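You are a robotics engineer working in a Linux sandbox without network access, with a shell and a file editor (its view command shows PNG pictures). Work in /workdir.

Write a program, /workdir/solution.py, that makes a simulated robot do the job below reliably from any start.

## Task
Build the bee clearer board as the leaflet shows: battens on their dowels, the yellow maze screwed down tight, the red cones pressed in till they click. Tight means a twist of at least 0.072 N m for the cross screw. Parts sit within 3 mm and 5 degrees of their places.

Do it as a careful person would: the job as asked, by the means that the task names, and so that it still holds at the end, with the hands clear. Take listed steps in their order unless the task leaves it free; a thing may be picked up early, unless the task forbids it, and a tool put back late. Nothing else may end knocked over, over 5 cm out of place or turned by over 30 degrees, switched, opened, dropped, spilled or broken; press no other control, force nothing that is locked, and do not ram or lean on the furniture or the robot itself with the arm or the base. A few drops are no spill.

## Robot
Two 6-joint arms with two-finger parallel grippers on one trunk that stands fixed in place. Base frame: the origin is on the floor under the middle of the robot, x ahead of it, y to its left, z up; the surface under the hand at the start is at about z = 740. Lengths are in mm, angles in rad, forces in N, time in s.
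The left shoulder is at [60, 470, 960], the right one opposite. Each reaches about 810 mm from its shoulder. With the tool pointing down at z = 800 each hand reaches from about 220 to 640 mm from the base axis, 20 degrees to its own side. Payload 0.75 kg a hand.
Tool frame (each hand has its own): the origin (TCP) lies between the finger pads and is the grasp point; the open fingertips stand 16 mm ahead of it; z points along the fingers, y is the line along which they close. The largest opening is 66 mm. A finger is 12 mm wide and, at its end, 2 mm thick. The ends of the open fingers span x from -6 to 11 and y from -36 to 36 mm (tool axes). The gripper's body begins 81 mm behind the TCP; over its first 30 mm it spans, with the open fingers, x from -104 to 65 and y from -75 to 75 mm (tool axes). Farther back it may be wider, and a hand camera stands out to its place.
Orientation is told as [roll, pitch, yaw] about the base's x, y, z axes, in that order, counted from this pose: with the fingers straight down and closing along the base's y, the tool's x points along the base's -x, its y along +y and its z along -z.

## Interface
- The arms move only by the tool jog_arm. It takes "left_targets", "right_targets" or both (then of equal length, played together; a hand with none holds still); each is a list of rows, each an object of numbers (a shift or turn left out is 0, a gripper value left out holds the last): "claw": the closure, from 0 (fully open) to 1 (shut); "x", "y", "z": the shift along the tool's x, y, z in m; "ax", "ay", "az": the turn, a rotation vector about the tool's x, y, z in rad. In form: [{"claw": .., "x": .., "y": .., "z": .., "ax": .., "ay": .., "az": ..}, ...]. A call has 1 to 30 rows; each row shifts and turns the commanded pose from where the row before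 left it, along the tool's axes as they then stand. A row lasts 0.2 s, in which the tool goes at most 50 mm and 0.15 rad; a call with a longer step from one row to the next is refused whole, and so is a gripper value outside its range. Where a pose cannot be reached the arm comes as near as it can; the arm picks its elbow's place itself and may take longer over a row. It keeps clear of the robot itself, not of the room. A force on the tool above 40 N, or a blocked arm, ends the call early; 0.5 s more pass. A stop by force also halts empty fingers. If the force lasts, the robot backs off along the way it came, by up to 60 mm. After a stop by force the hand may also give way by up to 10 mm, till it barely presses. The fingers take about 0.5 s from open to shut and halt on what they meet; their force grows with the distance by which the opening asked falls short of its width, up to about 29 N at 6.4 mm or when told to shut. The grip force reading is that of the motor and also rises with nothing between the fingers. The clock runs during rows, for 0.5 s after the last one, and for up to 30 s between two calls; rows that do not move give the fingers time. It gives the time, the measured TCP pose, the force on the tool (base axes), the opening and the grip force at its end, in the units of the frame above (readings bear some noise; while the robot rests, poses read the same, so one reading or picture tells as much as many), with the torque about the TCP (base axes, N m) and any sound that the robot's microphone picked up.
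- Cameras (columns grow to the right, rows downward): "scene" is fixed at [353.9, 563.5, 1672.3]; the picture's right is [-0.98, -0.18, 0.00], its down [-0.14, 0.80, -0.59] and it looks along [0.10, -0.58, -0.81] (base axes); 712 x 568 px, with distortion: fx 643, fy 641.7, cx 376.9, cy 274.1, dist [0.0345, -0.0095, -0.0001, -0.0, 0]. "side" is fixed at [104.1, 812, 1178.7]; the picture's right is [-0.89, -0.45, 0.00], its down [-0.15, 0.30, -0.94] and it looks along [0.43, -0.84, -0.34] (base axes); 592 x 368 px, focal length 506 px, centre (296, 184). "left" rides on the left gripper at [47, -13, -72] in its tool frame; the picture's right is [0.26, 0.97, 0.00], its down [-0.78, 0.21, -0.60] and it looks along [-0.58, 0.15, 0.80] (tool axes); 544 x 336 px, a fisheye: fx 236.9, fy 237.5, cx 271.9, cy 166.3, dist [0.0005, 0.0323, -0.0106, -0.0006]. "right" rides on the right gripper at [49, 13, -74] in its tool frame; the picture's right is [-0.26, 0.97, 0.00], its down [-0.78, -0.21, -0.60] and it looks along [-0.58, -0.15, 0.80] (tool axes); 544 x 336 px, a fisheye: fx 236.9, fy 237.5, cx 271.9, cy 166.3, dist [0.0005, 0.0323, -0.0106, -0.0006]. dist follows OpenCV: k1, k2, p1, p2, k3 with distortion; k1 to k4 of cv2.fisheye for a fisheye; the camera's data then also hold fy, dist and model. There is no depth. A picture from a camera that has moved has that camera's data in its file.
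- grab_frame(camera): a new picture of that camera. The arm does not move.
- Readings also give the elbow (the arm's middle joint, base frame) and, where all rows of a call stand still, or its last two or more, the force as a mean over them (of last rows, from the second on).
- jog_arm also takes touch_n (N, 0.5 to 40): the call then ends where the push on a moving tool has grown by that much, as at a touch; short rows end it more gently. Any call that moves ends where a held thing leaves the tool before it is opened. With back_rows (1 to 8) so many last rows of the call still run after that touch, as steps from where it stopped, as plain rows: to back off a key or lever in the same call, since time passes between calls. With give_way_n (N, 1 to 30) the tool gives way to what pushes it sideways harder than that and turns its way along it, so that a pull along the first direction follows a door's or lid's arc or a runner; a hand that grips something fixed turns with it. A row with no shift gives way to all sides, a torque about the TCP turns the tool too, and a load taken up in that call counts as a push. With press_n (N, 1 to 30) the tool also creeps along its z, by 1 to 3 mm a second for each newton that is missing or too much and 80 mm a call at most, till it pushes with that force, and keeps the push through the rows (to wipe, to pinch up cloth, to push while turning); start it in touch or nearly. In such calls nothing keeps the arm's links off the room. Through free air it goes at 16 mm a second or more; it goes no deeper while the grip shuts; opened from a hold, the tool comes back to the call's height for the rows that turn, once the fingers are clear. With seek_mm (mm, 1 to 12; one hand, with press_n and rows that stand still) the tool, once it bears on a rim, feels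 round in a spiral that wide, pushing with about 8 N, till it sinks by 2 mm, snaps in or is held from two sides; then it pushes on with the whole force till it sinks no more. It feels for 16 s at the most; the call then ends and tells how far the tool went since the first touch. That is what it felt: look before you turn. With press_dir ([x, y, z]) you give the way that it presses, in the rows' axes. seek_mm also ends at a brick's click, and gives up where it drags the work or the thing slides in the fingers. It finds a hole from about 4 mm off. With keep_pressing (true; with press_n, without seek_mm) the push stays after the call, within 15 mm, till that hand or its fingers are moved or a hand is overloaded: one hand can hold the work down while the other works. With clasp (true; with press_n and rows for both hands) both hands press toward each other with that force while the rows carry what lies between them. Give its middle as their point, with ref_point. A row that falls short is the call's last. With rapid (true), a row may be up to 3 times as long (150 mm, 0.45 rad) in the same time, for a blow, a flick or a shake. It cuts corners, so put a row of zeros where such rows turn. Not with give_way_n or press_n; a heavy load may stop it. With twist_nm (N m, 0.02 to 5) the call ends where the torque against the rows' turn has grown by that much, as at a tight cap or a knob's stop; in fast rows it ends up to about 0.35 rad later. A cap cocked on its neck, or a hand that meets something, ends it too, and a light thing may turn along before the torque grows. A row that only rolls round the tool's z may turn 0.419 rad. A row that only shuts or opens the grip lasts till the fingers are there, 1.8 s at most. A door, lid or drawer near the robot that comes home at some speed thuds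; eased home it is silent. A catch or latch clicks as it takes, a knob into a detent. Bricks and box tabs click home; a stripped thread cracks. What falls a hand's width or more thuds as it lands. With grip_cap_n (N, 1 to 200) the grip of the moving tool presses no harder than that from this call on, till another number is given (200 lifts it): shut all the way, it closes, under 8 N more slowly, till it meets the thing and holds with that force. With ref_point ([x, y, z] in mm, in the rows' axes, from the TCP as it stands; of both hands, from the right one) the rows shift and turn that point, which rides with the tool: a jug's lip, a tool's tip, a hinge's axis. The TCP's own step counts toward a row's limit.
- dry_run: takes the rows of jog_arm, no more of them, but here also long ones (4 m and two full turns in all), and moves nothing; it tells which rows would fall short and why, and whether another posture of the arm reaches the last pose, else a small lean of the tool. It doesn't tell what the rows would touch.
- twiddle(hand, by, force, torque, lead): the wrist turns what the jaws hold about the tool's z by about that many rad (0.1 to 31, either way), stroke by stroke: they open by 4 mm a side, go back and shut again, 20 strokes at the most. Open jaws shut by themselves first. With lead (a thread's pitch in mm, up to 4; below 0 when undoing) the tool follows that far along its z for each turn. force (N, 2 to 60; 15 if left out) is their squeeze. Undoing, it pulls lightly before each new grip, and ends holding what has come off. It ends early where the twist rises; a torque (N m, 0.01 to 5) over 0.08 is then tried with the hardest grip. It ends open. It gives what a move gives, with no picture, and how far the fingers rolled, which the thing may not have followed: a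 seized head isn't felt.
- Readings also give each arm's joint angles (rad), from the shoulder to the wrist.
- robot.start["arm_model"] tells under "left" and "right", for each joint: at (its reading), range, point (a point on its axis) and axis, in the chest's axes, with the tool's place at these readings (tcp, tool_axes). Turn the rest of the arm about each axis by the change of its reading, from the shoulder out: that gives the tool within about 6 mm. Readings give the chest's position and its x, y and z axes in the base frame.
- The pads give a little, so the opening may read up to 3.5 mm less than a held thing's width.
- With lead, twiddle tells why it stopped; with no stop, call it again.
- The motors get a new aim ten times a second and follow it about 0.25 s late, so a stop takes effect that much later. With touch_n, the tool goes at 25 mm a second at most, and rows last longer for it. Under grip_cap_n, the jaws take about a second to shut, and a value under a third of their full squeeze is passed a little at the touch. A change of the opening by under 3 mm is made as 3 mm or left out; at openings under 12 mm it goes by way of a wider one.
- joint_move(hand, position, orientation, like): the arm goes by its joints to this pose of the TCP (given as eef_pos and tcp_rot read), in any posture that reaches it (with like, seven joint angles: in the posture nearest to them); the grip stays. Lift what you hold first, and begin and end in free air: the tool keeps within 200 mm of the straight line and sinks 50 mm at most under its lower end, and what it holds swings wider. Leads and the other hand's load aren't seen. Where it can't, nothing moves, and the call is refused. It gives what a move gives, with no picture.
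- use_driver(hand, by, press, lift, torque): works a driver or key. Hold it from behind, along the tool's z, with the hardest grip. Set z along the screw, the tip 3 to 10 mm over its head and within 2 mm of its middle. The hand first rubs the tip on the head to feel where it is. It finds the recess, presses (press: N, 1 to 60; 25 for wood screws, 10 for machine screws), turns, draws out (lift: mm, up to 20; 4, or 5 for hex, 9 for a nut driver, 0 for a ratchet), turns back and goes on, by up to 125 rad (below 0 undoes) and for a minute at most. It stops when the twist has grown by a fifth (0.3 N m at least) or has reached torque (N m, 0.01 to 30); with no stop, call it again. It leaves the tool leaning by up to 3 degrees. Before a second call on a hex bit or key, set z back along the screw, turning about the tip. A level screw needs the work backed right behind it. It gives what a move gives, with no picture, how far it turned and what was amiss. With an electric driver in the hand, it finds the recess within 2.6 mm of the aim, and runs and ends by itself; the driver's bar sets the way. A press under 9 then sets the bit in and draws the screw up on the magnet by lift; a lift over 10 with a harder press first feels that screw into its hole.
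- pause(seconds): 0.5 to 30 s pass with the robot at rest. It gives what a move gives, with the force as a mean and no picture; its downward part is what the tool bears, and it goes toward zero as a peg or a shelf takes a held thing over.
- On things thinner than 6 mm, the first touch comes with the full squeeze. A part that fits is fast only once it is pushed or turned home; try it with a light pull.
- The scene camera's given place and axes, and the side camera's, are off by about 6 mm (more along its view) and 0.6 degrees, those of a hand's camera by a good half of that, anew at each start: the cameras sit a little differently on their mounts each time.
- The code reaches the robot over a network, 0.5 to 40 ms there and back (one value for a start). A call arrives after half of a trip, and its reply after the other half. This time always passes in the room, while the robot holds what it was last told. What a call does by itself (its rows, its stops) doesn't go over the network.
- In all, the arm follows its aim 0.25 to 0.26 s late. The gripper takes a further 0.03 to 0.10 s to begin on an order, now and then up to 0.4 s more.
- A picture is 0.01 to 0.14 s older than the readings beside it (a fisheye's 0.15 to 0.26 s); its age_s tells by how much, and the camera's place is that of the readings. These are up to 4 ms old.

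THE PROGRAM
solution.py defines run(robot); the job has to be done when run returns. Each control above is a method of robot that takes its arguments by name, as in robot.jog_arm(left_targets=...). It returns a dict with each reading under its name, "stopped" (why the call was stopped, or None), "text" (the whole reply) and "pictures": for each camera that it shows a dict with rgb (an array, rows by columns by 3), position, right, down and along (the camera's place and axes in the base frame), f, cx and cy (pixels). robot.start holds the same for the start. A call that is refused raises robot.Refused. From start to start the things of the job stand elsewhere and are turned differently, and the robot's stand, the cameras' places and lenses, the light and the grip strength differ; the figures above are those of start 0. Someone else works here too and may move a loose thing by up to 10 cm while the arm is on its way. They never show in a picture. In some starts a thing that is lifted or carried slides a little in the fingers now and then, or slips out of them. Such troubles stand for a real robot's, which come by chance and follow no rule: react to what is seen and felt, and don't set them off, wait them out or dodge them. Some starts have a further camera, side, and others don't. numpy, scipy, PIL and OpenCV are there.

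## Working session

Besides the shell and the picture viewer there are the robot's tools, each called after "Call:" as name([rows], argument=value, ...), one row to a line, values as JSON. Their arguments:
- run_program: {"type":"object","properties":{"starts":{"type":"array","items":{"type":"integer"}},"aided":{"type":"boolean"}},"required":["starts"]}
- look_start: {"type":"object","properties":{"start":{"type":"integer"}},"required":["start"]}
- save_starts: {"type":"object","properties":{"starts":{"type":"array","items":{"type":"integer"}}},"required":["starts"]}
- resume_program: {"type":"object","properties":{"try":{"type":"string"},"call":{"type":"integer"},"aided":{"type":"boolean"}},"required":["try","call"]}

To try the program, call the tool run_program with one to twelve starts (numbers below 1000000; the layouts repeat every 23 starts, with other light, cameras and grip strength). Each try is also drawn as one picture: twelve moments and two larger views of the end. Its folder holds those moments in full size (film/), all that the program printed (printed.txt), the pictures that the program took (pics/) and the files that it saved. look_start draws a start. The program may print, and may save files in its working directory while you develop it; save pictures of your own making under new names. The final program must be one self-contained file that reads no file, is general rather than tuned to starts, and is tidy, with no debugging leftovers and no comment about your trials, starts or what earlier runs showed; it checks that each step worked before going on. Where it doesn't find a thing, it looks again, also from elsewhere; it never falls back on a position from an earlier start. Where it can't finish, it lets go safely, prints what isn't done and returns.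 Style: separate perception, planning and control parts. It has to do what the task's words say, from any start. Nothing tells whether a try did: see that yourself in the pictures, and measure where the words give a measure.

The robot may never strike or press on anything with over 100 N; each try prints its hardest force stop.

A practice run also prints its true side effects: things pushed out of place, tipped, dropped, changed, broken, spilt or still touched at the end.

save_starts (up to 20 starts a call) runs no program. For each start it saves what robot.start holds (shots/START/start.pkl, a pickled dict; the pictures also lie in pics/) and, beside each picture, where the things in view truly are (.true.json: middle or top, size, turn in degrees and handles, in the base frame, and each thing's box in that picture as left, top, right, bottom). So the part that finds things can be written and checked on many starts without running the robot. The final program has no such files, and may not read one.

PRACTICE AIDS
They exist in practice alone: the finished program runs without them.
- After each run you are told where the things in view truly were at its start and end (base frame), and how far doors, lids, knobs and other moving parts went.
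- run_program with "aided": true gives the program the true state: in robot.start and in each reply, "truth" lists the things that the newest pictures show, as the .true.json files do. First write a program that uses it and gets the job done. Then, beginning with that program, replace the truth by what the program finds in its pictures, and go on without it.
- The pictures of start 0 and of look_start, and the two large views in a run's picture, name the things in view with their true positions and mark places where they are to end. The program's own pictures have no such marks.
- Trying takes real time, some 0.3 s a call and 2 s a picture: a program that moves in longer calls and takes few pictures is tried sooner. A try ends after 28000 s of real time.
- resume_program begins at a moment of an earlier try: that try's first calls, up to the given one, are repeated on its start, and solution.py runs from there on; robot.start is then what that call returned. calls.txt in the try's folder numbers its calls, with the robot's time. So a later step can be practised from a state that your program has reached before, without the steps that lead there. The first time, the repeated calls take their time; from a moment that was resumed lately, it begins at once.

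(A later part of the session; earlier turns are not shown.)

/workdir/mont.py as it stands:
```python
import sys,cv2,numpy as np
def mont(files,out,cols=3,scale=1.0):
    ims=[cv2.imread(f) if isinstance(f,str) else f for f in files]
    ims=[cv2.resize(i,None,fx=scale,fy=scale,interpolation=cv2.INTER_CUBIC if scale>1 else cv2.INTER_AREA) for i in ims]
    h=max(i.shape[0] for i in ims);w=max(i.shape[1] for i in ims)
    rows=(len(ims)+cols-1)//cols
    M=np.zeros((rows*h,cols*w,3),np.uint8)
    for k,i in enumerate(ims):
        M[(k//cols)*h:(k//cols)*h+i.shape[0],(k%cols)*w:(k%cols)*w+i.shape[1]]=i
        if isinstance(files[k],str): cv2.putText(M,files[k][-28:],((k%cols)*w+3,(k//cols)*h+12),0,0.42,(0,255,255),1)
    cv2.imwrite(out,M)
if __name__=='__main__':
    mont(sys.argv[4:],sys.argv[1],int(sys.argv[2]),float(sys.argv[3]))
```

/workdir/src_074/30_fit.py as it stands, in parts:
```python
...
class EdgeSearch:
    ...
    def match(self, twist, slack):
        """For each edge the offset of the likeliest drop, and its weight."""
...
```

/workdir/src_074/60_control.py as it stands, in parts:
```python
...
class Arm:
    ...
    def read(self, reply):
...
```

```bash
cd /workdir && cat src/65_sight.py src/35_calib.py
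```

```text
# ======================================================================================
# Control: looking
# ======================================================================================

class Sight:
    """Looks through the hand cameras and keeps the things' poses up to date."""

    IN_HAND = np.array([1.5, 0.6, 1.0, 0.02, 0.04, 0.015])
    IN_BOTH_HANDS = np.array([1.5, 0.6, 1.0, 0.02, 0.004, 0.004])
    BY_THE_HEAD = np.array([0.7, 0.4, 0.3, 0.015, 0.035, 0.001])

    def __init__(self, rig, room):
        self.rig, self.room = rig, room
        self.board = Part(BOARD, None)
        self.forget()

    def forget(self):
        """Starts the calibration afresh."""
        models = {hand: arm.model for hand, arm in self.rig.arms.items()}
        self.calibration = Calibration(models, self.board)

    def board_was_touched(self):
        self.calibration.board_may_have_moved(2.0, 0.006)

    @property
    def assembly(self):
        return Assembly([thing for thing in self.room.things if thing.seat is not None])

    def _in_the_way(self, part):
        """The things that may hide a part; an obstacle's box is too rough for that."""
        return [thing for thing in self.room.things if thing is not part and not isinstance(thing.shape, Lump)]

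    def board_in(self, arm, view):
        """The board's pose as this hand will meet it."""
        assembly, loose = self.assembly, [thing for thing in self._in_the_way(self.board) if thing.seat is None]
        for distance, turn in ((0.3, 0.001), (8.0, 0.03)):
            self.calibration.board_may_have_moved(distance, turn)
            frame = self.calibration.see_board(arm.hand, arm.q, view, assembly, loose)
            if frame is not None:
                return frame
        raise Mishap("the board is not seen where it was")

    def _best(self, view, part, starts, prior, pivot):
        lever = carried(pivot, starts[0][:3, 3])
        shape, others = part.shape, self._in_the_way(part)
        if shape is SCREW and part.carrier in self.rig.arms.values():
            shape, others = HELD_SCREW, ()
        elif shape is SCREW and part.seat is None:
            shape = screw_on_ground(view, starts[0][:3, 3], self.board)
        fit = best_fit(view, shape, starts, lever @ prior @ lever.T, others)
        note(part.shape.name, view, fit, starts[0])  # DEV
        return fit

    @staticmethod
    def _convinces(fit, shape):
        least = (0.5, 5) if shape is SCREW else (0.6, 10)
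        return fit.good(*least) and fit.missed < 0.58

    def _fit(self, view, part, start, prior, pivot):
        fit = self._best(view, part, [start] * 3, prior, pivot)
        if not self._convinces(fit, part.shape):
            raise Mishap(f"the {part.shape.name} is not seen where it was")
        return fit.frame

    def resting(self, arm, view, part, across=2.5, turn=0.03, askew=False):
        """The pose of a part that lies about where it is thought to; askew, it may be propped up on something."""
        if part.shape in (CONE, SCREW):
            pivot, prior = part.frame[:3, 3], spread(across, 0.5, 0.02, 4 * turn)
        else:
            pivot, prior = arm.tool[:3, 3] * (1, 1, 0) + part.frame[2, 3] * EZ, spread(across, 0.5, 0.004, turn)
        prior += self.calibration.doubt(arm.hand, arm.q, pivot) + askew * spread(0, 4, 0.05, 0)
        return squared_up(part.shape, self._fit(view, part, part.frame, prior, pivot))

    def locate(self, arm, view, part):
        """The pose of a part that is to be gripped, as this hand will meet it."""
        if part.seat is not None:
            return self.board_in(arm, view) @ part.local
        if part.carrier is not None and part.carrier.shape is BLOCK:
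            return self.resting(arm, view, part.carrier) @ part.local
        for across, turn, askew in ((2.5, 0.03, False), (7, 0.08, False), (5, 0.05, True)):
            with contextlib.suppress(Mishap):
                part.frame = self.resting(arm, view, part, across, turn, askew)
                return part.frame
        raise Mishap(f"the {part.shape.name} is not seen where it was")

    def held(self, arm, view, hold):
        """Measures how a held part lies in this hand; it may have slid or swung between the pads."""
        part, expected, axes = hold.part, hold.expected(arm), np.kron(np.eye(2), arm.tool[:3, :3])
        deviations = (self.BY_THE_HEAD if part.shape is SCREW else
                      self.IN_BOTH_HANDS if len(hold.arms) == 2 else self.IN_HAND)
        prior = axes @ np.diag(deviations ** 2) @ axes.T
        pivot = expected[:3, 3] if part.shape is SCREW else apply(arm.tool, Fingers.PAD)
        fit = self._best(view, part, [expected] * 3, prior, pivot)
        if fit.support < 0.88 or not self._convinces(fit, part.shape):
            slides = [axes @ (x * deviations[0], 0, z, 0, swing * deviations[4], 0)
                      for swing in (0, -7, 7) for z in (0, 4, -4) for x in (0, -4.5, 4.5, -9, 9)]
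            starts = [nudged(expected, carried(pivot, expected[:3, 3]) @ slide) for slide in slides]
            other = self._best(view, part, starts, 5 * prior, pivot)
            if other.support > fit.support + 0.12 or other.support > 0.75 and not self._convinces(fit, part.shape):
                fit = other
        if self._convinces(fit, part.shape):
            hold.regrip(arm, inverse(fit.frame) @ arm.tool)

    def held_on_its_tip(self, arm, view, hold, height):
        """Measures a held screw whose tip stands at a known height, which tells its distance from the camera."""
        expected = hold.expected(arm)
        tip = apply(expected, -Screw.LENGTH * EZ)
        standing = view.eye + (tip - view.eye) * (height - view.eye[2]) / (tip[2] - view.eye[2])
        starts = [pose(standing, rot(swing * arm.tool[:3, 1])) @ shifted(expected, -tip)
                  for swing in (0, 0, 0.07, -0.07, 0.14, -0.14, 0.21, -0.21)]
        fit = self._best(view, hold.part, starts, spread(0.7, 0.15, 0.03, 0.001), standing)
        hold.regrip(arm, inverse(fit.frame if self._convinces(fit, SCREW) else starts[0]) @ arm.tool)

    def off_seat(self, arm, view, part, seat):
        """How far each hole of a part seems to lie from its seat; its height is less sure and counts half."""
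        seated = self.board_in(arm, view) @ seat
        prior = spread(1.2, 2.0, 2.0 / norm(part.shape.holes).max(), 0.01)
        found, wanted = (apply(frame, part.shape.holes)
                         for frame in (self._fit(view, part, seated, prior, seated[:3, 3]), seated))
        return np.maximum(norm(cross(found - wanted, unit(wanted - view.eye))), (found - wanted)[:, 2] / 2)

    def screw_seat(self, arm, view, seat):
        """Where a screw's seat on the maze is, as this hand will meet it."""
        (maze,) = self.room.of(MAZE)
        self.board_was_touched()
        with contextlib.suppress(Mishap):
            self.board_in(arm, view)
        return self.resting(arm, view, maze, 1.5, 0.01) @ inverse(maze.local) @ seat

    def standing_proud(self, view, screw, seated, expected):
        """How far a screw's head stands above its seat."""
        start = raised(seated, expected)
        frame = self._fit(view, screw, start, spread(0.25, 1.2, 0.015, 0.001), start[:3, 3])
        return frame[2, 3] - seated[2, 3]
# ======================================================================================
# Perception: where the hands truly are
# ======================================================================================

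def find_camera_mount(picture, told_tool, opening):
    """The hand camera's pose in the tool's axes, from the fingers' outline."""
    told = inverse(told_tool) @ told_camera_pose(picture)
    view = View(picture, told)
    view.rgb = 255 * (view.rgb / 255) ** 0.8
    lever = carried(view.eye, np.zeros(3))
    prior = lever @ spread(3.5, 4.5, 0.005, 0.005) @ lever.T
    fit = best_fit(view, Fingers(opening), [pose()] * 6, prior)
    return inverse(fit.frame) @ told, fit


class ArmModel:
    """The true tool pose from the joint readings, with the errors that calibration finds."""

    MIDDLE = np.array([0, 0.5, 1.3, 0, 1.2, 0])
    STRAIGHT = np.arctan2(Kinematics.UPPER[0], Kinematics.UPPER[2])     # the outstretched elbow
    # Joint offsets, joint gains, base shift and tilt, link lengths, flange shift and turn.
    DEVIATIONS = np.array([0.025, 0.025, 0.025, 0.045, 0.045, 0.03] + [0.008] * 6 + [4, 4, 5, 0.008, 0.008]
                          + [1.5, 1.5] + [0.7, 0.7, 1.0, 0.003, 0.003, 0.003])

    def __init__(self, kinematics):
        self.kinematics, self.mount = kinematics, None
        self.errors = np.zeros(len(self.DEVIATIONS))

    def _base_and_flange(self):
        e, shoulder = self.errors, self.kinematics.shoulder
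        return (pose(shoulder + e[12:15], rot([e[15], e[16], 0])) @ pose(-shoulder),
                pose(e[19:22], rot(e[22:25])))

    def tool(self, q):
        e, (base, flange) = self.errors, self._base_and_flange()
        tool, points, _ = self.kinematics.chain(q + e[:6] + e[6:12] * (q - self.MIDDLE))
        tool[:3, 3] += e[17:19] @ unit(np.diff(points[1:4], axis=0))
        return base @ tool @ flange

    def postures(self, tools):
        """Roughly the readings for tool poses, and how far each stretches the arm."""
        base, flange = self._base_and_flange()
        q, span = self.kinematics.postures(inverse(base) @ tools @ inverse(flange))
        return q - self.errors[:6], span - self.errors[17:19].sum()

    def sensitivity(self, q):
        """How the tool's twist depends on the errors."""
        tool, points, _ = self.kinematics.chain(q + self.errors[:6])
        jacobian = self.kinematics.jacobian(q + self.errors[:6])
        lengths = np.vstack([unit(np.diff(points[1:4], axis=0)).T, np.zeros((3, 2))])
        return np.hstack([jacobian, jacobian * (q - self.MIDDLE),
                          carried(self.kinematics.shoulder, tool[:3, 3])[:, :5], lengths,
                          np.kron(np.eye(2), tool[:3, :3])])

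    def joints_for(self, tool):
        """The readings at which the tool truly has this pose, or None."""
        q = self.postures(tool)[0]
        q[2] = max(q[2], self.STRAIGHT + 0.15)
        scale = np.array([1, 1, 1, 200, 200, 200])
        for _ in range(8):
            miss = twist_between(self.tool(q), tool) * scale
            if norm(miss) < 0.03:
                break
            jacobian = self.kinematics.jacobian(q + self.errors[:6]) * scale[:, None]
            q = q + np.linalg.solve(jacobian.T @ jacobian + 4 * np.eye(6), jacobian.T @ miss)
        within = np.all(q > self.kinematics.low + 0.03) and np.all(q < self.kinematics.high - 0.03)
        return q if within and q[2] > self.STRAIGHT + 0.06 and norm(miss) < 2 else None


class Calibration:
    """A Kalman filter over both arms' errors and the board's place, fed by views of the board."""

    UNEXPLAINED = spread(0.35, 0.45, 0.002, 0.0015)
    PLANAR = np.eye(6)[:, [0, 1, 5]]

    def __init__(self, models, board):
        self.models, self.board = models, board
        deviations = np.r_[ArmModel.DEVIATIONS, ArmModel.DEVIATIONS, 0, 0, 0]
        self.covariance = np.diag(deviations ** 2)
        for model in models.values():
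            model.errors[:] = 0

    def _errors_of(self, hand):
        size = len(ArmModel.DEVIATIONS)
        return slice(HANDS.index(hand) * size, (HANDS.index(hand) + 1) * size)

    def board_may_have_moved(self, distance, turn):
        self.covariance[-3:, -3:] += np.diag(np.square([distance, distance, turn]))

    def _effect(self, hand, q, point):
        """How a thing at this point seems to move with the state, and what no state explains."""
        lever = carried(self.models[hand].tool(q)[:3, 3], point)
        effect = np.zeros((6, len(self.covariance)))
        effect[:, self._errors_of(hand)] = -lever @ self.models[hand].sensitivity(q)
        return effect, lever @ self.UNEXPLAINED @ lever.T

    def doubt(self, hand, q, point):
        """The covariance that the hand's own uncertainty adds to a thing seen at this point."""
        effect, unexplained = self._effect(hand, q, point)
        return effect @ self.covariance @ effect.T + unexplained

    def see_board(self, hand, q, view, shape, others):
        """Fits the board and learns from it. Tells where this hand will meet the board, or None."""
        effect, unexplained = self._effect(hand, q, self.board.frame[:3, 3])
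        effect[:, -3:] = self.PLANAR
        expected = effect @ self.covariance @ effect.T
        prior = 1.01 * expected + unexplained
        doubt = np.sqrt(np.trace(prior[:3, :3]))
        fit = best_fit(view, shape, [self.board.frame] * (10 if doubt > 15 else 3), prior, others)
        note("board", view, fit, self.board.frame)  # DEV
        if not (fit.good(0.78, 55) if doubt > 6 else fit.good(0.55 if fit.weakest > 0.45 else 0.65)):
            return None
        gain = self.covariance @ effect.T @ np.linalg.inv(prior)
        change = gain @ twist_between(self.board.frame, fit.frame)
        self.covariance -= gain @ (prior - fit.covariance) @ gain.T
        for name, model in self.models.items():
            model.errors += change[self._errors_of(name)]
        self.board.frame = nudged(self.board.frame, self.PLANAR @ change[-3:])
        camera = self.models[hand].tool(q) @ self.models[hand].mount
        frame, view.camera = camera @ inverse(view.camera) @ fit.frame, camera
        return frame
```

```bash
cd /workdir && cat dev/m.sh; bash dev/m.sh 079_start194 2 2 113 114 267 268 && cat src/30_fit.py
```

```text
#!/bin/bash
# m.sh run cols scale k1 k2 ... : montage of noted pictures
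r=$1;c=$2;s=$3;shift 3;f=""
for k in "$@"; do f="$f $(ls /workdir/runs/$r*/v/$(printf %03d $k)*.jpg | head -1)"; done
python /workdir/mont.py /workdir/v/a.png $c $s $f
# ======================================================================================
# Perception: fitting shapes to pictures
# ======================================================================================

def spread(across, height, tilt, turn):
    """The covariance of a twist, from its standard deviations."""
    return np.diag(np.square([across, across, height, tilt, tilt, turn]))


def carried(origin, point):
    """The matrix that retells a twist about origin as a twist about point."""
    matrix = np.eye(6)
    matrix[:3, 3:] = cross(np.eye(3), point - origin).T
    return matrix


class View:
    """A picture with its lens, its camera's pose and the pixels that show the room."""

    IMAGE_CIRCLE = 1.1

    def __init__(self, picture, camera):
        self.rgb = picture["rgb"].astype(np.float32)
        self.lens, self.camera = Lens(picture), camera
        self.usable = np.zeros(self.rgb.shape[:2], np.uint8)
        self.usable[3:-3, 3:-3] = 1
        if self.lens.fisheye:
            rows, columns = np.indices(self.usable.shape)
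            radius = np.hypot(columns - self.lens.centre[0], rows - self.lens.centre[1])
            self.usable[radius > self.IMAGE_CIRCLE * self.lens.focal[0]] = 0

    @property
    def eye(self):
        return self.camera[:3, 3]

    def project(self, points):
        return self.lens.project((points - self.eye) @ self.camera[:3, :3])

    def sees(self, points):
        pixels = np.rint(self.project(points)).astype(int)
        columns, rows = np.moveaxis(np.clip(pixels, 0, self.lens.size - 1), -1, 0)
        return (self.usable[rows, columns] > 0) & ((points - self.eye) @ self.camera[:3, 2] > 5)

    def sample(self, pixels):
        pixels = pixels.astype(np.float32)
        return cv2.remap(self.rgb, pixels[..., 0], pixels[..., 1], cv2.INTER_LINEAR,
                         borderMode=cv2.BORDER_REPLICATE)

    def hide_fingers(self, tool, opening):
        for hull in Fingers(opening).hulls():
            pixels = cv2.convexHull(np.rint(self.project(apply(tool, hull))).astype(np.int32))
            cv2.fillConvexPoly(self.usable, pixels, 0)
            cv2.polylines(self.usable, [pixels], True, 0, 4)


class Fit:
    """A shape's pose in one view, its covariance, and how much of the shape was found.

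    The support is the share of the expected edges that were found. Of the edges that fix a level
    direction, weakest is the least share that was found and missed the greatest that was not.
    """

    def __init__(self, frame, covariance, search=None, on_edge=None):
        self.frame, self.covariance = frame, covariance
        self.found, self.support, self.weakest, self.missed = 0.0, 0.0, 0.0, 1.0
        if search is not None:
            self.found = search.worth[on_edge].sum()
            self.support = self.found / max(search.worth.sum(), 1)
            shares = np.linalg.inv(search.hold() + 0.5 * np.eye(2))
            self.weakest = np.linalg.eigvals(shares @ search.hold(on_edge)).real.min()
            self.missed = np.linalg.eigvals(shares @ search.hold(~on_edge)).real.max()

    def good(self, support=0.65, found=30):
        return self.support >= support and self.found >= found


class EdgeSearch:
    """The tone's drops across each visible edge of a shape, within a reach in pixels."""

    LEAST_DROP, EDGE_NOISE = 9.0, 0.55

    def __init__(self, view, shape, frame, others):
        edges = moved_edges(frame, shape.edges(apply(inverse(frame), view.eye)))
        points = edges[:, 0]
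        keep = view.sees(points)
        keep[keep] = ~hidden(view.eye, points[keep], others)
        edges, points = edges[keep], points[keep]
        pixels = view.project(points)
        along = (view.project(points + 0.1 * edges[:, 1]) - pixels) / 0.1
        normals = unit(along)[:, ::-1] * (1, -1)
        outward = np.sum(normals * (view.project(points + 0.3 * edges[:, 2]) - pixels), 1)
        normals *= np.sign(outward)[:, None]
        gradient = np.stack([np.sum(normals * (view.project(points + 0.1 * axis) - pixels), 1) / 0.1
                             for axis in np.eye(3)], 1)
        self.view, self.pixels, self.normals, self.tones = view, pixels, normals, edges[:, 3]
        self.jacobian = np.hstack([gradient, cross(points - frame[:3, 3], gradient)])
        # Samples that crowd into the same pixels must not count as independent.
        self.worth = np.minimum(norm(along) / 4, 1.5)

    def hold(self, chosen=slice(None)):
        """How firmly the chosen edges fix the shape in the two level directions."""
        level = unit(self.jacobian[chosen, :2])
        return level.T * self.worth[chosen] @ level

    def uncertainty(self, covariance):
        """How far, in pixels, most edges may lie from where they are expected."""
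        variances = np.sum(self.jacobian @ covariance * self.jacobian, 1)
        return np.sqrt(np.percentile(variances, 85))

    def scan(self, reach):
        steps = np.arange(-reach - 1, reach + 1.01, 0.5)
        across = self.pixels[:, None] + steps[:, None] * self.normals[:, None]
        sideways = self.normals[:, None, ::-1] * (1, -1)
        colours = sum(self.view.sample(across + side * sideways) for side in (-0.8, 0, 0.8)) / 3
        tone = np.einsum("nsc,nc->ns", colours, self.tones)
        self.drops = np.maximum(tone[:, :-4] + tone[:, 1:-3] - tone[:, 3:-1] - tone[:, 4:], 0) / 2
        self.steps = steps[2:-2]

    def best_guess(self, mean, covariance, blur, rng):
        """The twist that lays most edges on drops, by drawing and narrowing."""
        scores = ndimage.gaussian_filter1d(np.tanh(self.drops / 40), 2 * blur, axis=1)
        scores *= self.worth[:, None]
        scores[:, [0, -1]] = 0
        rows = np.arange(0, len(scores), 1 + len(scores) // 150)
        floor = 1e-4 * covariance
        for _ in range(4):
            twists = rng.multivariate_normal(mean, covariance, 700, check_valid="ignore")
            index = np.rint((twists @ self.jacobian[rows].T - self.steps[0]) * 2).astype(int)
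            total = scores[rows, np.clip(index, 0, len(self.steps) - 1)].sum(1)
            best = twists[np.argsort(-total)[:25]]
            mean, covariance = best.mean(0), 1.3 * np.cov(best.T) + floor
        return mean

    def match(self, twist, slack):
        """For each edge the offset of the likeliest drop, and its weight."""
        drops, expected = self.drops, self.jacobian @ twist
        peaks = (drops >= np.roll(drops, 1, 1)) & (drops >= np.roll(drops, -1, 1))
        nearness = np.exp(-0.125 * ((self.steps - expected[:, None]) / slack) ** 2)
        index = np.clip((drops * peaks * nearness).argmax(1), 1, len(self.steps) - 2)
        before, peak, after = (drops[np.arange(len(index)), index + k] for k in (-1, 0, 1))
        bend = np.minimum(before - 2 * peak + after, -1e-6)
        offsets = self.steps[index] + 0.5 * np.clip(0.5 * (before - after) / bend, -1, 1)
        weights = (peak > self.LEAST_DROP) / (1 + ((offsets - expected) / slack) ** 2) ** 2
        return offsets, weights * self.worth


def fit_shape(view, shape, start, prior, others=(), seed=0):
    """Moves a shape from its start pose, within the prior covariance, onto the view's edges."""
    rng, information = np.random.default_rng(seed), np.linalg.inv(prior)
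    frame, doubt, reach, rounds_at_finest = start, prior, None, 0
    while rounds_at_finest < 2:
        search = EdgeSearch(view, shape, frame, others)
        if len(search.pixels) < 6:
            return Fit(start, prior)
        reach = min(2.5 * search.uncertainty(prior), 40) if reach is None else reach / 2.2
        reach = max(np.ceil(reach), 3)
        rounds_at_finest += reach == 3
        search.scan(reach)
        so_far, twist = twist_between(start, frame), np.zeros(6)
        if reach > 4:
            twist = search.best_guess(twist, doubt, reach / 8, rng)
        for slack in (reach / 6 + 0.5, reach / 12 + 0.6, 0.8, 0.8):
            offsets, weights = search.match(twist, slack)
            weighted = search.jacobian.T * weights / search.EDGE_NOISE ** 2
            covariance = np.linalg.inv(information + weighted @ search.jacobian)
            twist = covariance @ (weighted @ offsets - information @ so_far)
        frame, doubt = nudged(frame, twist), doubt / 5 + covariance
    offsets, weights = search.match(twist, 1.0)
    on_edge = weights > 0.25 * search.worth
    fit = Fit(frame, covariance, search, on_edge)
    fit.search, fit.on_edge, fit.offsets = search, on_edge, offsets - search.jacobian @ twist  # DEV
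    return fit


def best_fit(view, shape, starts, prior, others=()):
    """The best of the fits from several start poses."""
    fits = []
    for seed, start in enumerate(starts):
        fits.append(fit_shape(view, shape, start, prior, others, seed))
        if fits[-1].good(0.9, 20) and fits[-1].missed < 0.4:
            break
    return max(fits, key=lambda fit: fit.support ** 2 * np.sqrt(fit.found))
```

View /workdir/v/a.png

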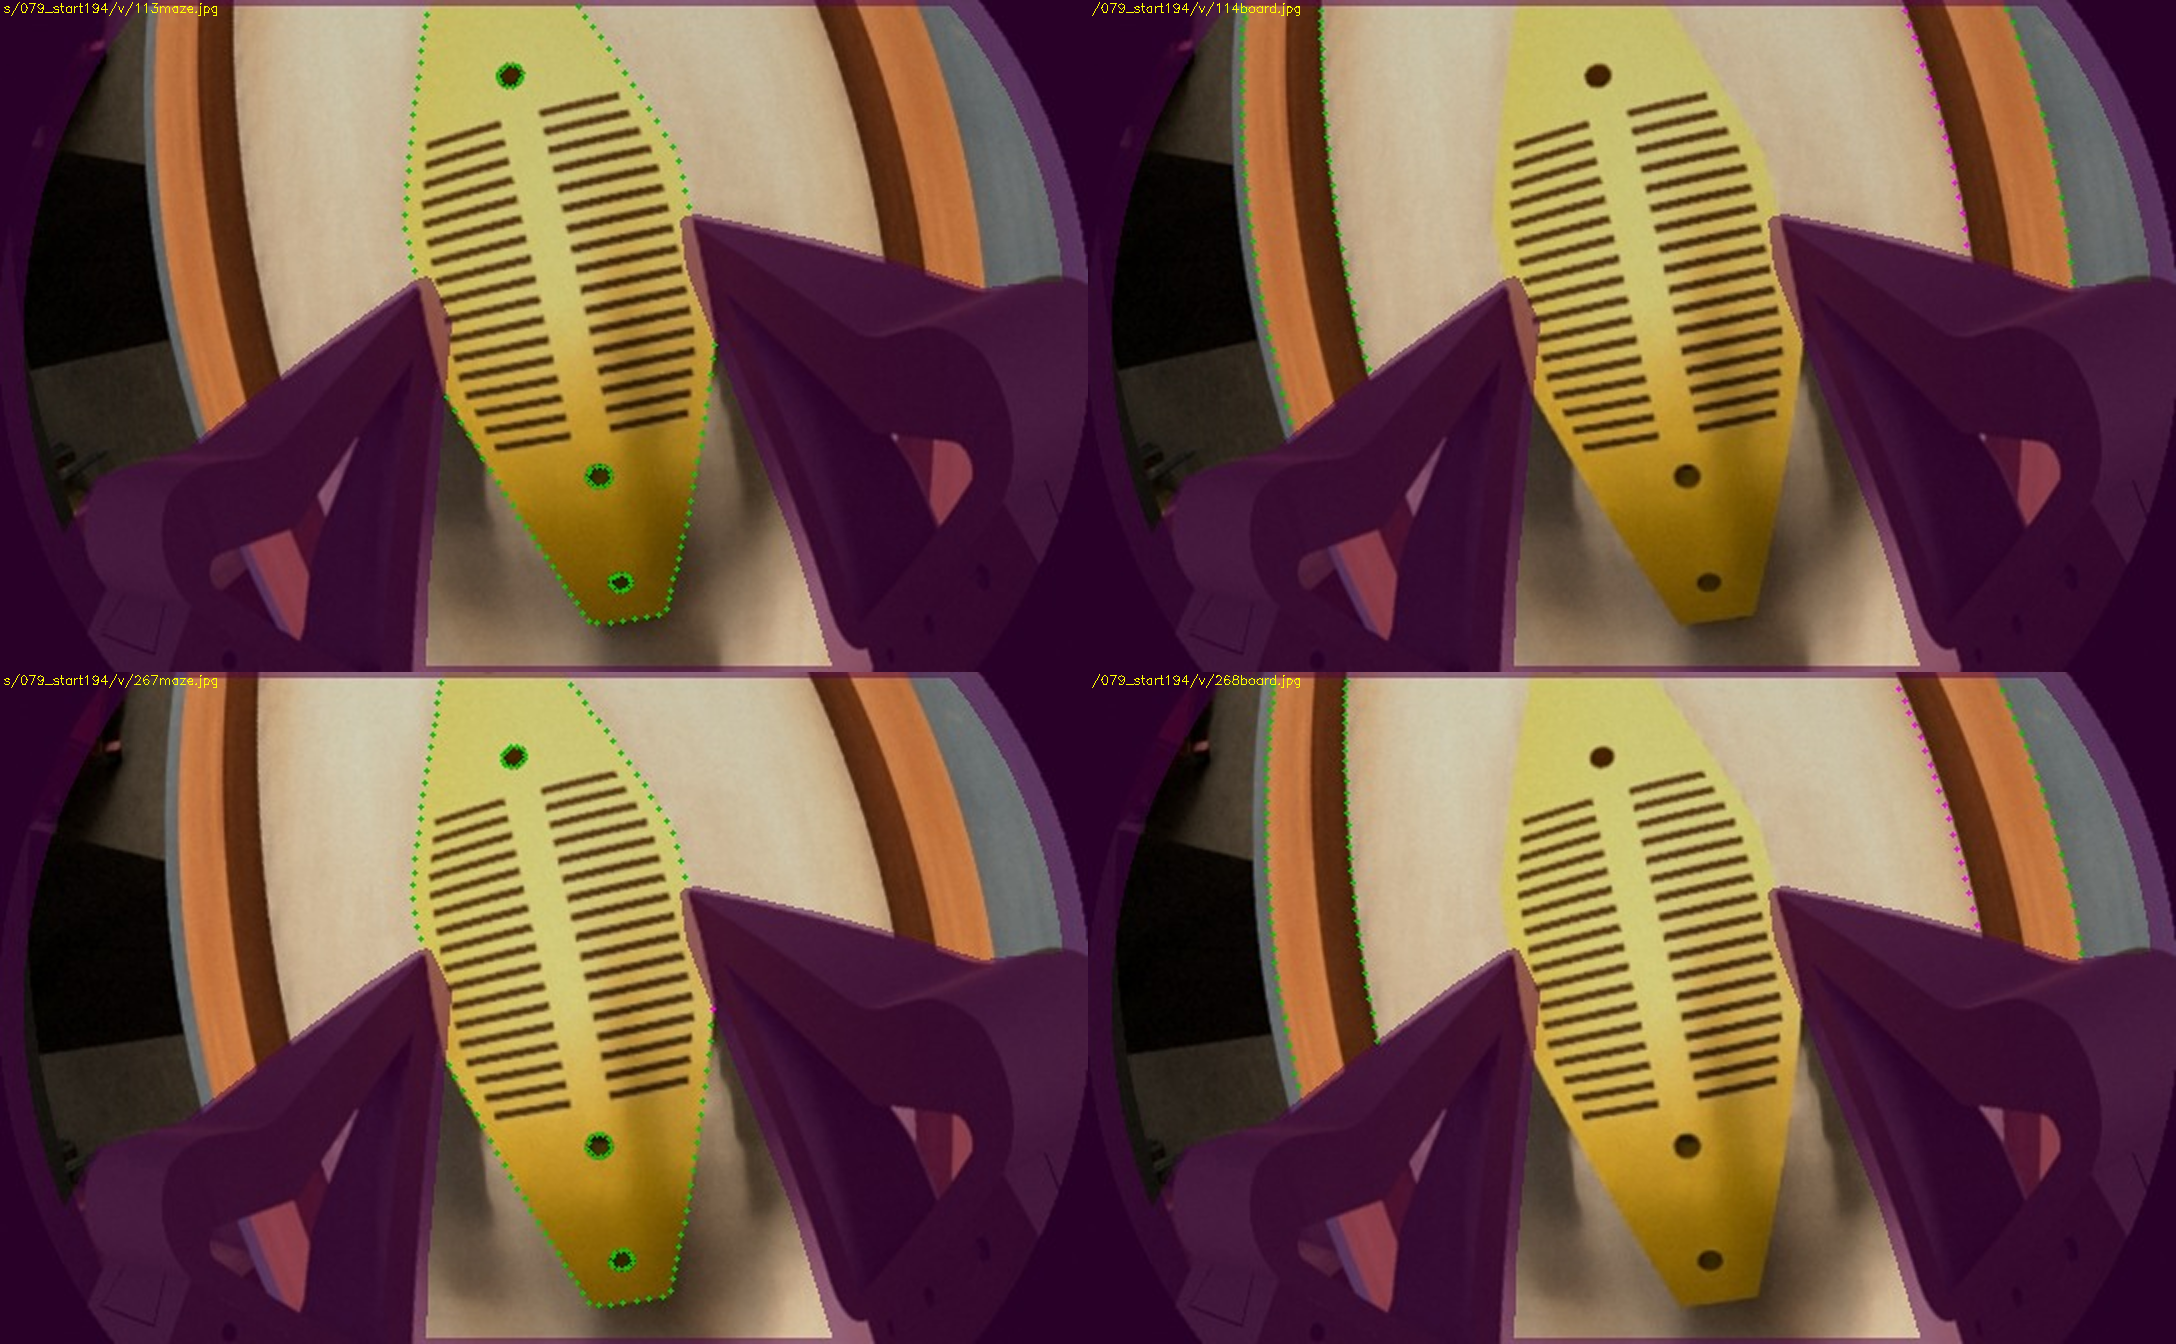

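```bash
cd /workdir && cat > dev/w1.py <<'EOF'
import glob,re,sys
for d in sorted(glob.glob('runs/06[4-9]_*')+glob.glob('runs/07[49]_*')):
    try: L=open(d+'/log.txt').read().splitlines()
    except: continue
    cur=None; out={}
    lastw=None
    for l in L:
        m=re.match(r'\[\d+\] WORK (.*?) \(',l)
        if m: cur=m.group(1)
        m=re.match(r'\[\d+\] board #\d+ ([\d.]+) (\d+) w(-?[\d.]+)',l)
        if m: lastw=(float(m.group(1)),float(m.group(3)))
        if '] peck' in l and cur and ('maze' in cur or 'cone' in cur):
            out.setdefault(cur,[]).append(lastw)
    print(d[5:], ' | '.join(f"{k[:7]} n{len(v)} {v[0][0]:.2f} w{v[0][1]:.2f}" for k,v in out.items()))
EOF
python dev/w1.py | cut -c1-170
```

```text
064_start100 maze n6 0.99 w0.97 | cone 2 n1 0.96 w0.90 | cone 1 n1 0.93 w0.91 | cone 4 n1 0.97 w0.96 | cone 3 n2 0.90 w0.85
064_start101 maze n1 0.86 w0.82 | cone 2 n1 0.97 w0.96 | cone 4 n3 0.93 w0.92 | cone 1 n1 1.00 w0.99 | cone 3 n1 0.95 w0.93
064_start102 maze n1 0.85 w0.80 | cone 1 n1 0.94 w0.93 | cone 2 n2 0.87 w0.84 | cone 4 n1 0.98 w0.97 | cone 3 n1 0.98 w0.95
064_start108 maze n1 1.00 w0.97 | cone 4 n1 1.00 w0.99 | cone 1 n1 1.00 w0.99 | cone 2 n2 0.92 w0.89 | cone 3 n1 1.00 w0.99
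064_start113 maze n3 0.80 w0.76 | cone 2 n2 0.86 w0.70 | cone 4 n1 0.92 w0.87 | cone 1 n1 0.90 w0.85 | cone 3 n1 0.93 w0.91
064_start92 maze n1 0.97 w0.93 | cone 2 n1 0.94 w0.81 | cone 4 n1 0.98 w0.97 | cone 3 n1 1.00 w0.99 | cone 1 n1 0.97 w0.95
064_start93 maze n1 0.86 w0.84 | cone 2 n1 0.88 w0.85 | cone 4 n1 0.96 w0.94 | cone 3 n1 0.98 w0.95 | cone 1 n1 1.00 w0.99
064_start96 maze n1 0.99 w0.96 | cone 4 n1 0.98 w0.92 | cone 2 n2 0.88 w0.85 | cone 3 n1 0.98 w0.97 | cone 1 n1 0.98 w0.97
064_start97 maze n1 0.91 w0.89 | cone 2 n3 0.98 w0.97 | cone 1 n3 0.99 w0.97 | cone 4 n1 0.90 w0.89 | cone 3 n1 0.96 w0.93
064_start98 maze n1 0.82 w0.77 | cone 4 n1 0.98 w0.97 | cone 1 n1 0.96 w0.91 | cone 2 n2 0.98 w0.96 | cone 3 n1 1.00 w0.99
066_start117 maze n1 0.83 w0.80 | cone 1 n1 0.96 w0.93 | cone 2 n1 0.98 w0.97 | cone 4 n1 0.87 w0.84 | cone 3 n2 0.96 w0.94
066_start118 maze n3 0.84 w0.80 | cone 2 n1 0.87 w0.85 | cone 4 n5 0.86 w0.79 | cone 1 n1 1.00 w0.99 | cone 3 n1 0.95 w0.92
066_start121 maze n1 0.84 w0.82 | cone 1 n1 1.00 w0.99 | cone 3 n1 0.96 w0.90 | cone 2 n2 0.96 w0.93 | cone 4 n1 0.99 w0.98
066_start122 
066_start126 maze n1 0.97 w0.96 | cone 4 n2 0.95 w0.92 | cone 2 n2 0.96 w0.95 | cone 3 n1 0.99 w0.98 | cone 1 n1 0.92 w0.86
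066_start127 
066_start128 maze n1 0.90 w0.85 | cone 4 n1 0.99 w0.98 | cone 2 n1 0.88 w0.70 | cone 3 n1 1.00 w0.99 | cone 1 n13 0.98 w0.98
066_start129 maze n1 0.89 w0.84 | cone 4 n1 0.93 w0.91 | cone 1 n1 0.93 w0.91 | cone 2 n1 0.89 w0.85 | cone 3 n1 0.99 w0.97
066_start130 maze n1 0.96 w0.90 | cone 2 n2 0.84 w0.78 | cone 1 n1 0.93 w0.86 | cone 4 n2 0.98 w0.96 | cone 3 n1 0.97 w0.95
066_start132 maze n1 0.85 w0.80 | cone 4 n1 0.96 w0.95 | cone 2 n2 0.95 w0.84 | cone 3 n1 0.71 w0.62 | cone 1 n1 1.00 w0.99
067_start122 maze n1 0.97 w0.95 | cone 4 n1 0.95 w0.92 | cone 2 n1 0.90 w0.75 | cone 3 n1 1.00 w0.99 | cone 1 n1 1.00 w0.99
067_start127 maze n3 0.85 w0.81 | cone 2 n1 0.96 w0.87 | cone 3 n1 0.93 w0.90 | cone 4 n1 0.97 w0.95 | cone 1 n1 0.92 w0.89
067_start133 
067_start134 maze n1 0.84 w0.81 | cone 1 n1 1.00 w0.99 | cone 4 n1 0.98 w0.97 | cone 2 n2 0.89 w0.85 | cone 3 n1 0.72 w0.56
067_start135 maze n1 0.93 w0.89 | cone 2 n5 0.97 w0.93 | cone 4 n1 0.96 w0.91 | cone 1 n1 1.00 w0.99 | cone 3 n1 0.97 w0.96
067_start136 maze n2 0.92 w0.84 | cone 2 n1 0.79 w0.74 | cone 4 n1 0.97 w0.95 | cone 1 n1 0.90 w0.85 | cone 3 n2 0.93 w0.87
067_start137 
067_start138 maze n1 0.86 w0.83 | cone 2 n1 0.97 w0.96 | cone 4 n1 0.92 w0.89 | cone 1 n1 0.91 w0.88 | cone 3 n1 0.82 w0.80
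067_start139 maze n1 1.00 w0.99 | cone 2 n1 0.96 w0.95 | cone 3 n1 0.99 w0.97 | cone 4 n1 0.97 w0.96 | cone 1 n1 0.99 w0.97
067_start140 maze n10 0.75 w0.52 | cone 1 n1 1.00 w0.99 | cone 2 n1 0.94 w0.79 | cone 4 n1 0.90 w0.85 | cone 3 n1 0.95 w0.94
068_start137 
069_start137 
074_start133 maze n3 0.91 w0.82 | cone 2 n1 0.96 w0.93 | cone 4 n1 0.97 w0.96 | cone 1 n1 0.99 w0.98 | cone 3 n1 0.94 w0.93
074_start143 maze n1 0.89 w0.84 | cone 2 n1 0.88 w0.85 | cone 1 n1 1.00 w0.99 | cone 4 n1 0.98 w0.95 | cone 3 n1 0.99 w0.97
074_start149 maze n1 0.93 w0.91 | cone 4 n4 0.87 w0.85 | cone 2 n1 0.99 w0.97 | cone 3 n1 0.98 w0.97 | cone 1 n1 0.98 w0.98
074_start161 maze n2 0.88 w0.86 | cone 2 n1 0.86 w0.83 | cone 4 n2 0.95 w0.93 | cone 1 n1 1.00 w0.99 | cone 3 n1 0.97 w0.95
074_start169 maze n1 0.99 w0.99 | cone 2 n1 0.88 w0.81 | cone 1 n1 0.99 w0.98 | cone 4 n2 0.98 w0.95 | cone 3 n1 0.98 w0.96
074_start174 maze n1 0.89 w0.84
074_start176 maze n1 0.91 w0.84 | cone 1 n1 0.98 w0.96 | cone 2 n2 0.98 w0.96 | cone 4 n1 0.92 w0.87 | cone 3 n1 0.91 w0.89
074_start192 maze n8 0.72 w0.69 | cone 2 n1 0.96 w0.91 | cone 1 n1 1.00 w0.99 | cone 4 n2 0.83 w0.80 | cone 3 n1 0.85 w0.82
074_start200 maze n1 1.00 w0.00 | cone 4 n1 0.96 w0.92 | cone 1 n1 1.00 w0.99 | cone 2 n1 0.99 w0.97 | cone 3 n1 1.00 w0.99
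074_start213 maze n3 0.87 w0.83 | cone 1 n1 0.94 w0.92 | cone 3 n1 0.92 w0.90 | cone 2 n1 0.94 w0.91 | cone 4 n1 0.96 w0.92
079_start146 maze n1 0.65 w0.60
079_start151 maze n1 0.98 w0.98
079_start162 maze n2 0.88 w0.87
079_start173 maze n2 0.85 w0.83
079_start180 maze n2 0.95 w0.88
079_start184 maze n2 0.94 w0.88
079_start190 maze n1 0.87 w0.84
079_start191 maze n1 0.86 w0.84
079_start194 maze n47 0.82 w0.00
079_start204 maze n3 0.76 w0.71
```

```bash
cd /workdir && sed -n 1,373p src/20_shapes.py | grep -n "class Board" ; awk '/^class Board/,/^class Maze|^class Cone/' src/20_shapes.py | head -90
```

```text
109:class Board:
class Board:
    """Origin in the middle of the top face, x along the length."""

    name = "board"
    HALF, THICK = np.array([260.0, 105.0]), 9.0
    DOWEL, DOWEL_HEIGHT = np.array([250.0, 95.0]), 17.0
    PEG, PEG_HEIGHT, INSERT = 42.0, 7.0, 70.0
    CONE_HOLES = [(x, y) for x in (170.0, -170.0) for y in (38.0, -38.0)]

    def __init__(self):
        self.dowels = [np.array([sx * self.DOWEL[0], sy * self.DOWEL[1], 0])
                       for sx in (1, -1) for sy in (1, -1)]
        self.pegs = [side * self.PEG * EX for side in (1, -1)]
        self.flat = np.concatenate(
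            [wall(a, b, 0, 0, np.zeros(3), PALE, 4) for a, b in sides(rectangle(*self.HALF))]
            + [ring(np.zeros(3), 14.0, -1, PALE)]
            + [ring(np.array([x, y, 0]), 13.0, -1, PALE) for x, y in self.CONE_HOLES]
            + [ring(side * self.INSERT * EX, 5.0, 1, -EZ, 12) for side in (1, -1)])
        self.blocks = np.array(
            [[(*-self.HALF, -self.THICK), (*self.HALF, 0)]]
            + [[at - (3, 3, 0), at + (3, 3, self.DOWEL_HEIGHT)] for at in self.dowels]
            + [[at - (2.5, 2.5, 0), at + (2.5, 2.5, self.PEG_HEIGHT)] for at in self.pegs])

    def gaps_to_marks(self, points):
        """How far points are from the nearest hole, dowel or peg, seen from above."""
        marks = np.array([(x, y, 14) for x, y in self.CONE_HOLES + [(0, 0)]]
                         + [(x, y, 3) for x, y, _ in self.dowels + self.pegs])
        return (norm(points[:, None, :2] - marks[:, :2]) - marks[:, 2]).min(1)

    def edges(self, eye):
        return self.flat[~blocked(eye, self.flat[:, 0], self.blocks[1:], 0.5)]


class Batten:
    """Origin in the middle of the underside, x along the length; each end is halved."""

    WIDTH, HEIGHT, LAP, HOLE = 20.0, 18.0, 20.4, 3.2
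    GRIPPED = (14, 22)

    def __init__(self, name, length, laps_below):
        self.name, self.half, self.pitch = name, length / 2, length / 2 - 10
        self.shoulder, w, h = self.half - self.LAP, self.WIDTH / 2, self.HEIGHT
        self.lap = (0, h / 2) if laps_below else (h / 2, h)
        self.holes = np.array([(side * self.pitch, 0, self.lap[0]) for side in (1, -1)])
        self.blocks = np.array([[(-self.shoulder, -w, 0), (self.shoulder, w, h)],
                                [(self.shoulder, -w, self.lap[0]), (self.half, w, self.lap[1])],
                                [(-self.half, -w, self.lap[0]), (-self.shoulder, w, self.lap[1])]])

    def _one_half(self, eye):
        w, s, e = self.WIDTH / 2, self.shoulder, self.half
        lap = [(s, -w), (e, -w), (e, w), (s, w)]
        return np.concatenate(
            [wall(a, b, *self.lap, eye, ORANGE, 2) for a, b in zip(lap, lap[1:])]
            + [wall(a, b, 0, self.HEIGHT, eye, ORANGE, 4) for a, b in (((0, -w), (s, -w)), ((s, w), (0, w)))]
            + [ring(np.array([self.pitch, 0, self.lap[1]]), self.HOLE, -1, LIT, 14)])

    def edges(self, eye):
        turn = pose(axes=rot_z(np.pi))
        edges = np.concatenate([self._one_half(eye), moved_edges(turn, self._one_half(apply(turn, eye)))])
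        return edges[~blocked(eye, edges[:, 0], self.blocks, -0.3)]


class Maze:
```

```bash
cd /workdir && cat dev/lib.py && cat dev/wrap.py && cat dev/b5.py | head -40
```

```text
import glob,sys,pickle,time,os
sys.path.insert(0,'/workdir');sys.path.insert(0,'/workdir/dev')
for _f in sorted(glob.glob('/workdir/src/*.py')): exec(compile(open(_f).read(),_f,'exec'),globals())
np.set_printoptions(precision=2,suppress=True,linewidth=170)
from mont import mont
class Rec:
    """records all calls to log.pkl (appended)"""
    def __init__(s,robot):
        s.r=robot;s.start=robot.start;s.Refused=robot.Refused;s.f=open('log.pkl','wb');s.n=0;s.last=None
        pickle.dump(('start',{},robot.start),s.f)
    def __getattr__(s,name):
        def f(**k):
            s.n+=1;s.last=name
            r=getattr(s.r,name)(**k);pickle.dump((name,k,r),s.f);s.f.flush();return r
        return f
    def note(s,name,**k): pickle.dump(('note:'+name,k,None),s.f);s.f.flush()
def readlog(d):
    out=[];f=open((glob.glob(f'/workdir/runs/{d}/log.pkl') or glob.glob(f'/workdir/runs/{d}*/log.pkl'))[0],'rb')
    while True:
        try: out.append(pickle.load(f))
        except EOFError: return out
def start(s): return pickle.load(open(f'/workdir/shots/{s}/start.pkl','rb'))
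def draw(view,fits=(),scale=1):
    im=np.clip(view.rgb,0,255).astype(np.uint8)[:,:,::-1].copy();im[view.usable==0]=im[view.usable==0]//2+(40,0,40)
    im=cv2.resize(im,None,fx=scale,fy=scale,interpolation=cv2.INTER_CUBIC)
    for f in fits:
        if not hasattr(f,'search'): continue
        for u,ok in zip(f.search.pixels,f.on_edge): cv2.circle(im,tuple(np.rint((u+0.5)*scale-0.5).astype(int)),1,(0,200,0) if ok else (255,0,255),-1)
    return im
def logpics(run):
    L=readlog(run);out=[];last=None
    for n,k,r in L:
        if r is not None and r.get('time_s') is not None: last=r
        if n=='grab_frame': out.append((k['camera'],r['pictures'][k['camera']],last))
    return L[0][2],out
STATE={'k':0}
def note(label,*a):
    x=STATE.get('x');n=(x.robot.n+x.calls0) if x else 0
    if a and isinstance(a[0],View):
        view,fit=a[0],(a[1] if len(a)>1 else None);os.makedirs('v',exist_ok=True);STATE['k']+=1;k=STATE['k']
        cv2.imwrite(f'v/{k:03d}{label[:6].replace(" ","")}.jpg',draw(view,[fit] if fit else []),[1,93])
        a=(f'#{k}',)+(('%.2f %d w%.2f'%(fit.support,fit.found,fit.weakest),twist_between(a[2],fit.frame)*[1,1,1,1e3,1e3,1e3]) if fit else ())
    if label=='stock':
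        os.makedirs('v',exist_ok=True);STATE['k']+=1;cv2.imwrite(f"v/{STATE['k']:03d}stock.jpg",draw_room(*a));a=(f"#{STATE['k']}",a[1].front,a[1].right,[(t.shape.name[:5],t.frame[:2,3]) for t in a[1].things])
    def f(v):
        if isinstance(v,np.ndarray): return '('+' '.join('%.1f'%u for u in v.ravel())+')'
        if isinstance(v,(list,tuple)): return ' '.join(map(f,v))
        return '%.2f'%v if isinstance(v,float) else str(v)
    with open('log.txt','a') as o: print(f'[{n}]',label,f(a),file=o)
SHARED=dict(BOARD=BOARD,MAZE=MAZE,CONE=CONE,SCREW=SCREW,BLOCK=BLOCK,LONG=LONG,SHORT=SHORT)
def dump(o,path):
    class P(pickle.Pickler):
        def persistent_id(s,v): return next((k for k,u in SHARED.items() if u is v),None)
    with open(path,'wb') as f: P(f).dump(o)
def undump(path):
    class U(pickle.Unpickler):
        def persistent_load(s,k): return SHARED[k]
    return U(open(path,'rb')).load()

def draw_room(ch,room,im=None):
    im=np.dstack([ch.blend(lambda c:c[...,k]) for k in (2,1,0)]).clip(0,255).astype(np.uint8)[::-1,::-1].copy()
    P=lambda p:np.rint(np.c_[(ch.HIGH[1]-p[:,1]),(ch.HIGH[0]-p[:,0])]/ch.cell-1).astype(np.int32)
    for t in room.things:
        lo,hi=t.shape.blocks[:,0].min(0),t.shape.blocks[:,1].max(0)
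        cv2.polylines(im,[cv2.convexHull(P(apply(t.frame,box_points(lo,hi,1000))))],True,(0,0,255) if hi[2]>100 else (255,0,255) if isinstance(t.shape,Lump) else (0,255,0))
    cv2.polylines(im,[P(np.array([[900,room.right],[room.front,room.right],[room.front,640]]))],False,(255,255,0))
    return im
def keyof(r): return '%.2f_%s'%(r['time_s'],'_'.join('%.3f'%v for v in r['left_joint angles']+r['right_joint angles']))
class Stop(BaseException): pass
def checkpoint(job):
    x=STATE.get('x')
    if x is None: return
    n=x.robot.n+x.calls0;os.makedirs('ck',exist_ok=True)
    if x.robot.n and x.robot.last!='jog_arm': job.rig.call('pause',seconds=0.5);n+=1
    r=job.rig.robot;job.rig.robot=None;dump((job,n),f'ck/{n}.ck');job.rig.robot=r
    if x.robot.n: open('/workdir/runs/index.txt','a').write(f'{keyof(job.rig.reply)} {os.getcwd()}/ck/{n}.ck\n')
    note('CK','t=%.0f cpu=%.0f wall=%.0f'%(job.rig.reply['time_s'],time.process_time(),time.time()-x.t0))
    if x.stop(job): raise Stop
def resumed(robot):
    key=np.array(keyof(robot.start).split('_'),float)
    path=min((l.split() for l in open('/workdir/runs/index.txt')),key=lambda l:np.abs(np.array(l[0].split('_'),float)-key).sum())[1]
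    job,n=undump(path)
    for arm in job.arms: arm.read(robot.start)
    return job,n
def mend(job):
    job.__dict__.setdefault('rakes',0);job.survey.__dict__.setdefault('rounds',1);job.survey.__dict__.setdefault('places',[]);job.survey.__dict__.setdefault('screw_places',[]);job.survey.__dict__.setdefault('mounted',list(job.arms))
def main(robot,stop=lambda job:False,hook=None):
    import types,traceback
    cv2.setNumThreads(1)
    rec=Rec(robot);x=STATE['x']=types.SimpleNamespace(robot=rec,calls0=0,stop=stop,t0=time.time())
    if robot.start['time_s']>0: job,x.calls0=resumed(robot);job.rig.robot=rec;mend(job)
    else: job=Job(rec)
    try:
        if hook is None or not hook(job): job.run()
    except Stop: print('stopped')
    except Exception: note('CRASH',traceback.format_exc());print('CRASH',traceback.format_exc()[-300:])
    note('END','t=%.0f cpu=%.0f wall=%.0f'%(job.rig.reply['time_s'],time.process_time(),time.time()-x.t0))
def trace_move(arm,before,path,heading,free):
    with open('moves.pkl','ab') as f: pickle.dump((arm.hand,before,np.array(path),heading,arm.aim,arm.q,arm.lag,free),f)

class Replay:
    """feeds a run's logged replies again, from a checkpoint on"""
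    class Refused(Exception): pass
    def __init__(s,run,ck):
        s.L=[e for e in readlog(run) if not e[0].startswith('note')];s.start=s.L[0][2]
        first=int(open(f'/workdir/runs/{run}/log.txt').readline()[1:].split(']')[0]) if s.start['time_s']>0 else 0
        s.k=ck-first;s.n=ck
    def __getattr__(s,name):
        def f(**k):
            s.k+=1;s.n+=1
            if s.k>=len(s.L) or s.L[s.k][0]!=name: raise Stop
            return s.L[s.k][2]
        return f
def replay(run,ck,catch,until=10**9):
    """catch(n,label,*a) sees each note"""
    g=globals();r=Replay(run,ck)
    job=undump(f'/workdir/runs/{run}/ck/{ck}.ck')[0];job.rig.robot=r;STATE['job']=job;mend(job)
    def note(l,*a):
        if r.n>until: raise Stop
        catch(r.n,l,*a)
    old=g['note'],g['checkpoint'];g['note']=note
    def cp(j):
        if r.k+1<len(r.L) and r.L[r.k+1][0]=='pause': r.pause()
    g['checkpoint']=cp
    try: job.run()
    except Stop: pass
    g['note'],g['checkpoint']=old
    return job
def crop(view,fit,point,half=50,scale=4):
    u=view.project(np.array([point]))[0];im=draw(view,[fit] if fit else [],scale);x,y=np.rint(u*scale).astype(int);h=half*scale
    im=cv2.copyMakeBorder(im,h,h,h,h,cv2.BORDER_CONSTANT);return im[y:y+2*h,x:x+2*h].copy()
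def cases(shape,held=None,runs='05*'):
    for p in sorted(glob.glob(f'/workdir/data/{runs}.ck')):
        seen=set()
        for c in undump(p)[0]:
            if c['shape'] is shape and held in (None,c['held']) and c['n'] not in seen:
                seen.add(c['n']);c['view'].rgb=c['view'].rgb.astype(np.float32);c['run']=p.split('start')[-1][:-3];yield c
def refit(c,prior=None,n=3):
    lever=carried(c['pivot'],c['start'][:3,3]);p=c['prior'] if prior is None else prior
    return best_fit(c['view'],c['shape'],[c['start']]*n,lever@p@lever.T,c['others'])
import sys
sys.path.insert(0,'/workdir/dev')
import lib
def run(robot): lib.main(robot,stop=lambda job:job.mishaps>6)
import sys;sys.path.insert(0,'/workdir/dev')
import lib
from lib import *
job,cases=undump('data/loose.ck')
for gain,dark in ((7,0),(12,0),(7,0.5),(4,0.6)):
    def sog(view,point,board):
        red,_,blue=np.median(view.sample(view.project(ring(point,16,1,PALE)[None,:,0]))[0],0)+1
        tone=DARK if resting_height(point,board)>TABLE else gain*np.array([blue,0,-red])/(red+blue)+dark*DARK
        return Screw(tone,tone)
    lib.screw_on_ground=sog;print(gain,dark)
    for views,around in cases[1:]:
        got=[];lib.note=lambda l,s,p,u:got.append('%s %.2f'%(p,u))
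        f=find_loose_screw(Chart(views,2.0),around,job.room,job.board);print('  ',len(views),got,None if f is None else (f[:3,3],round(np.degrees(heading_of(f[:3,2])))))
```

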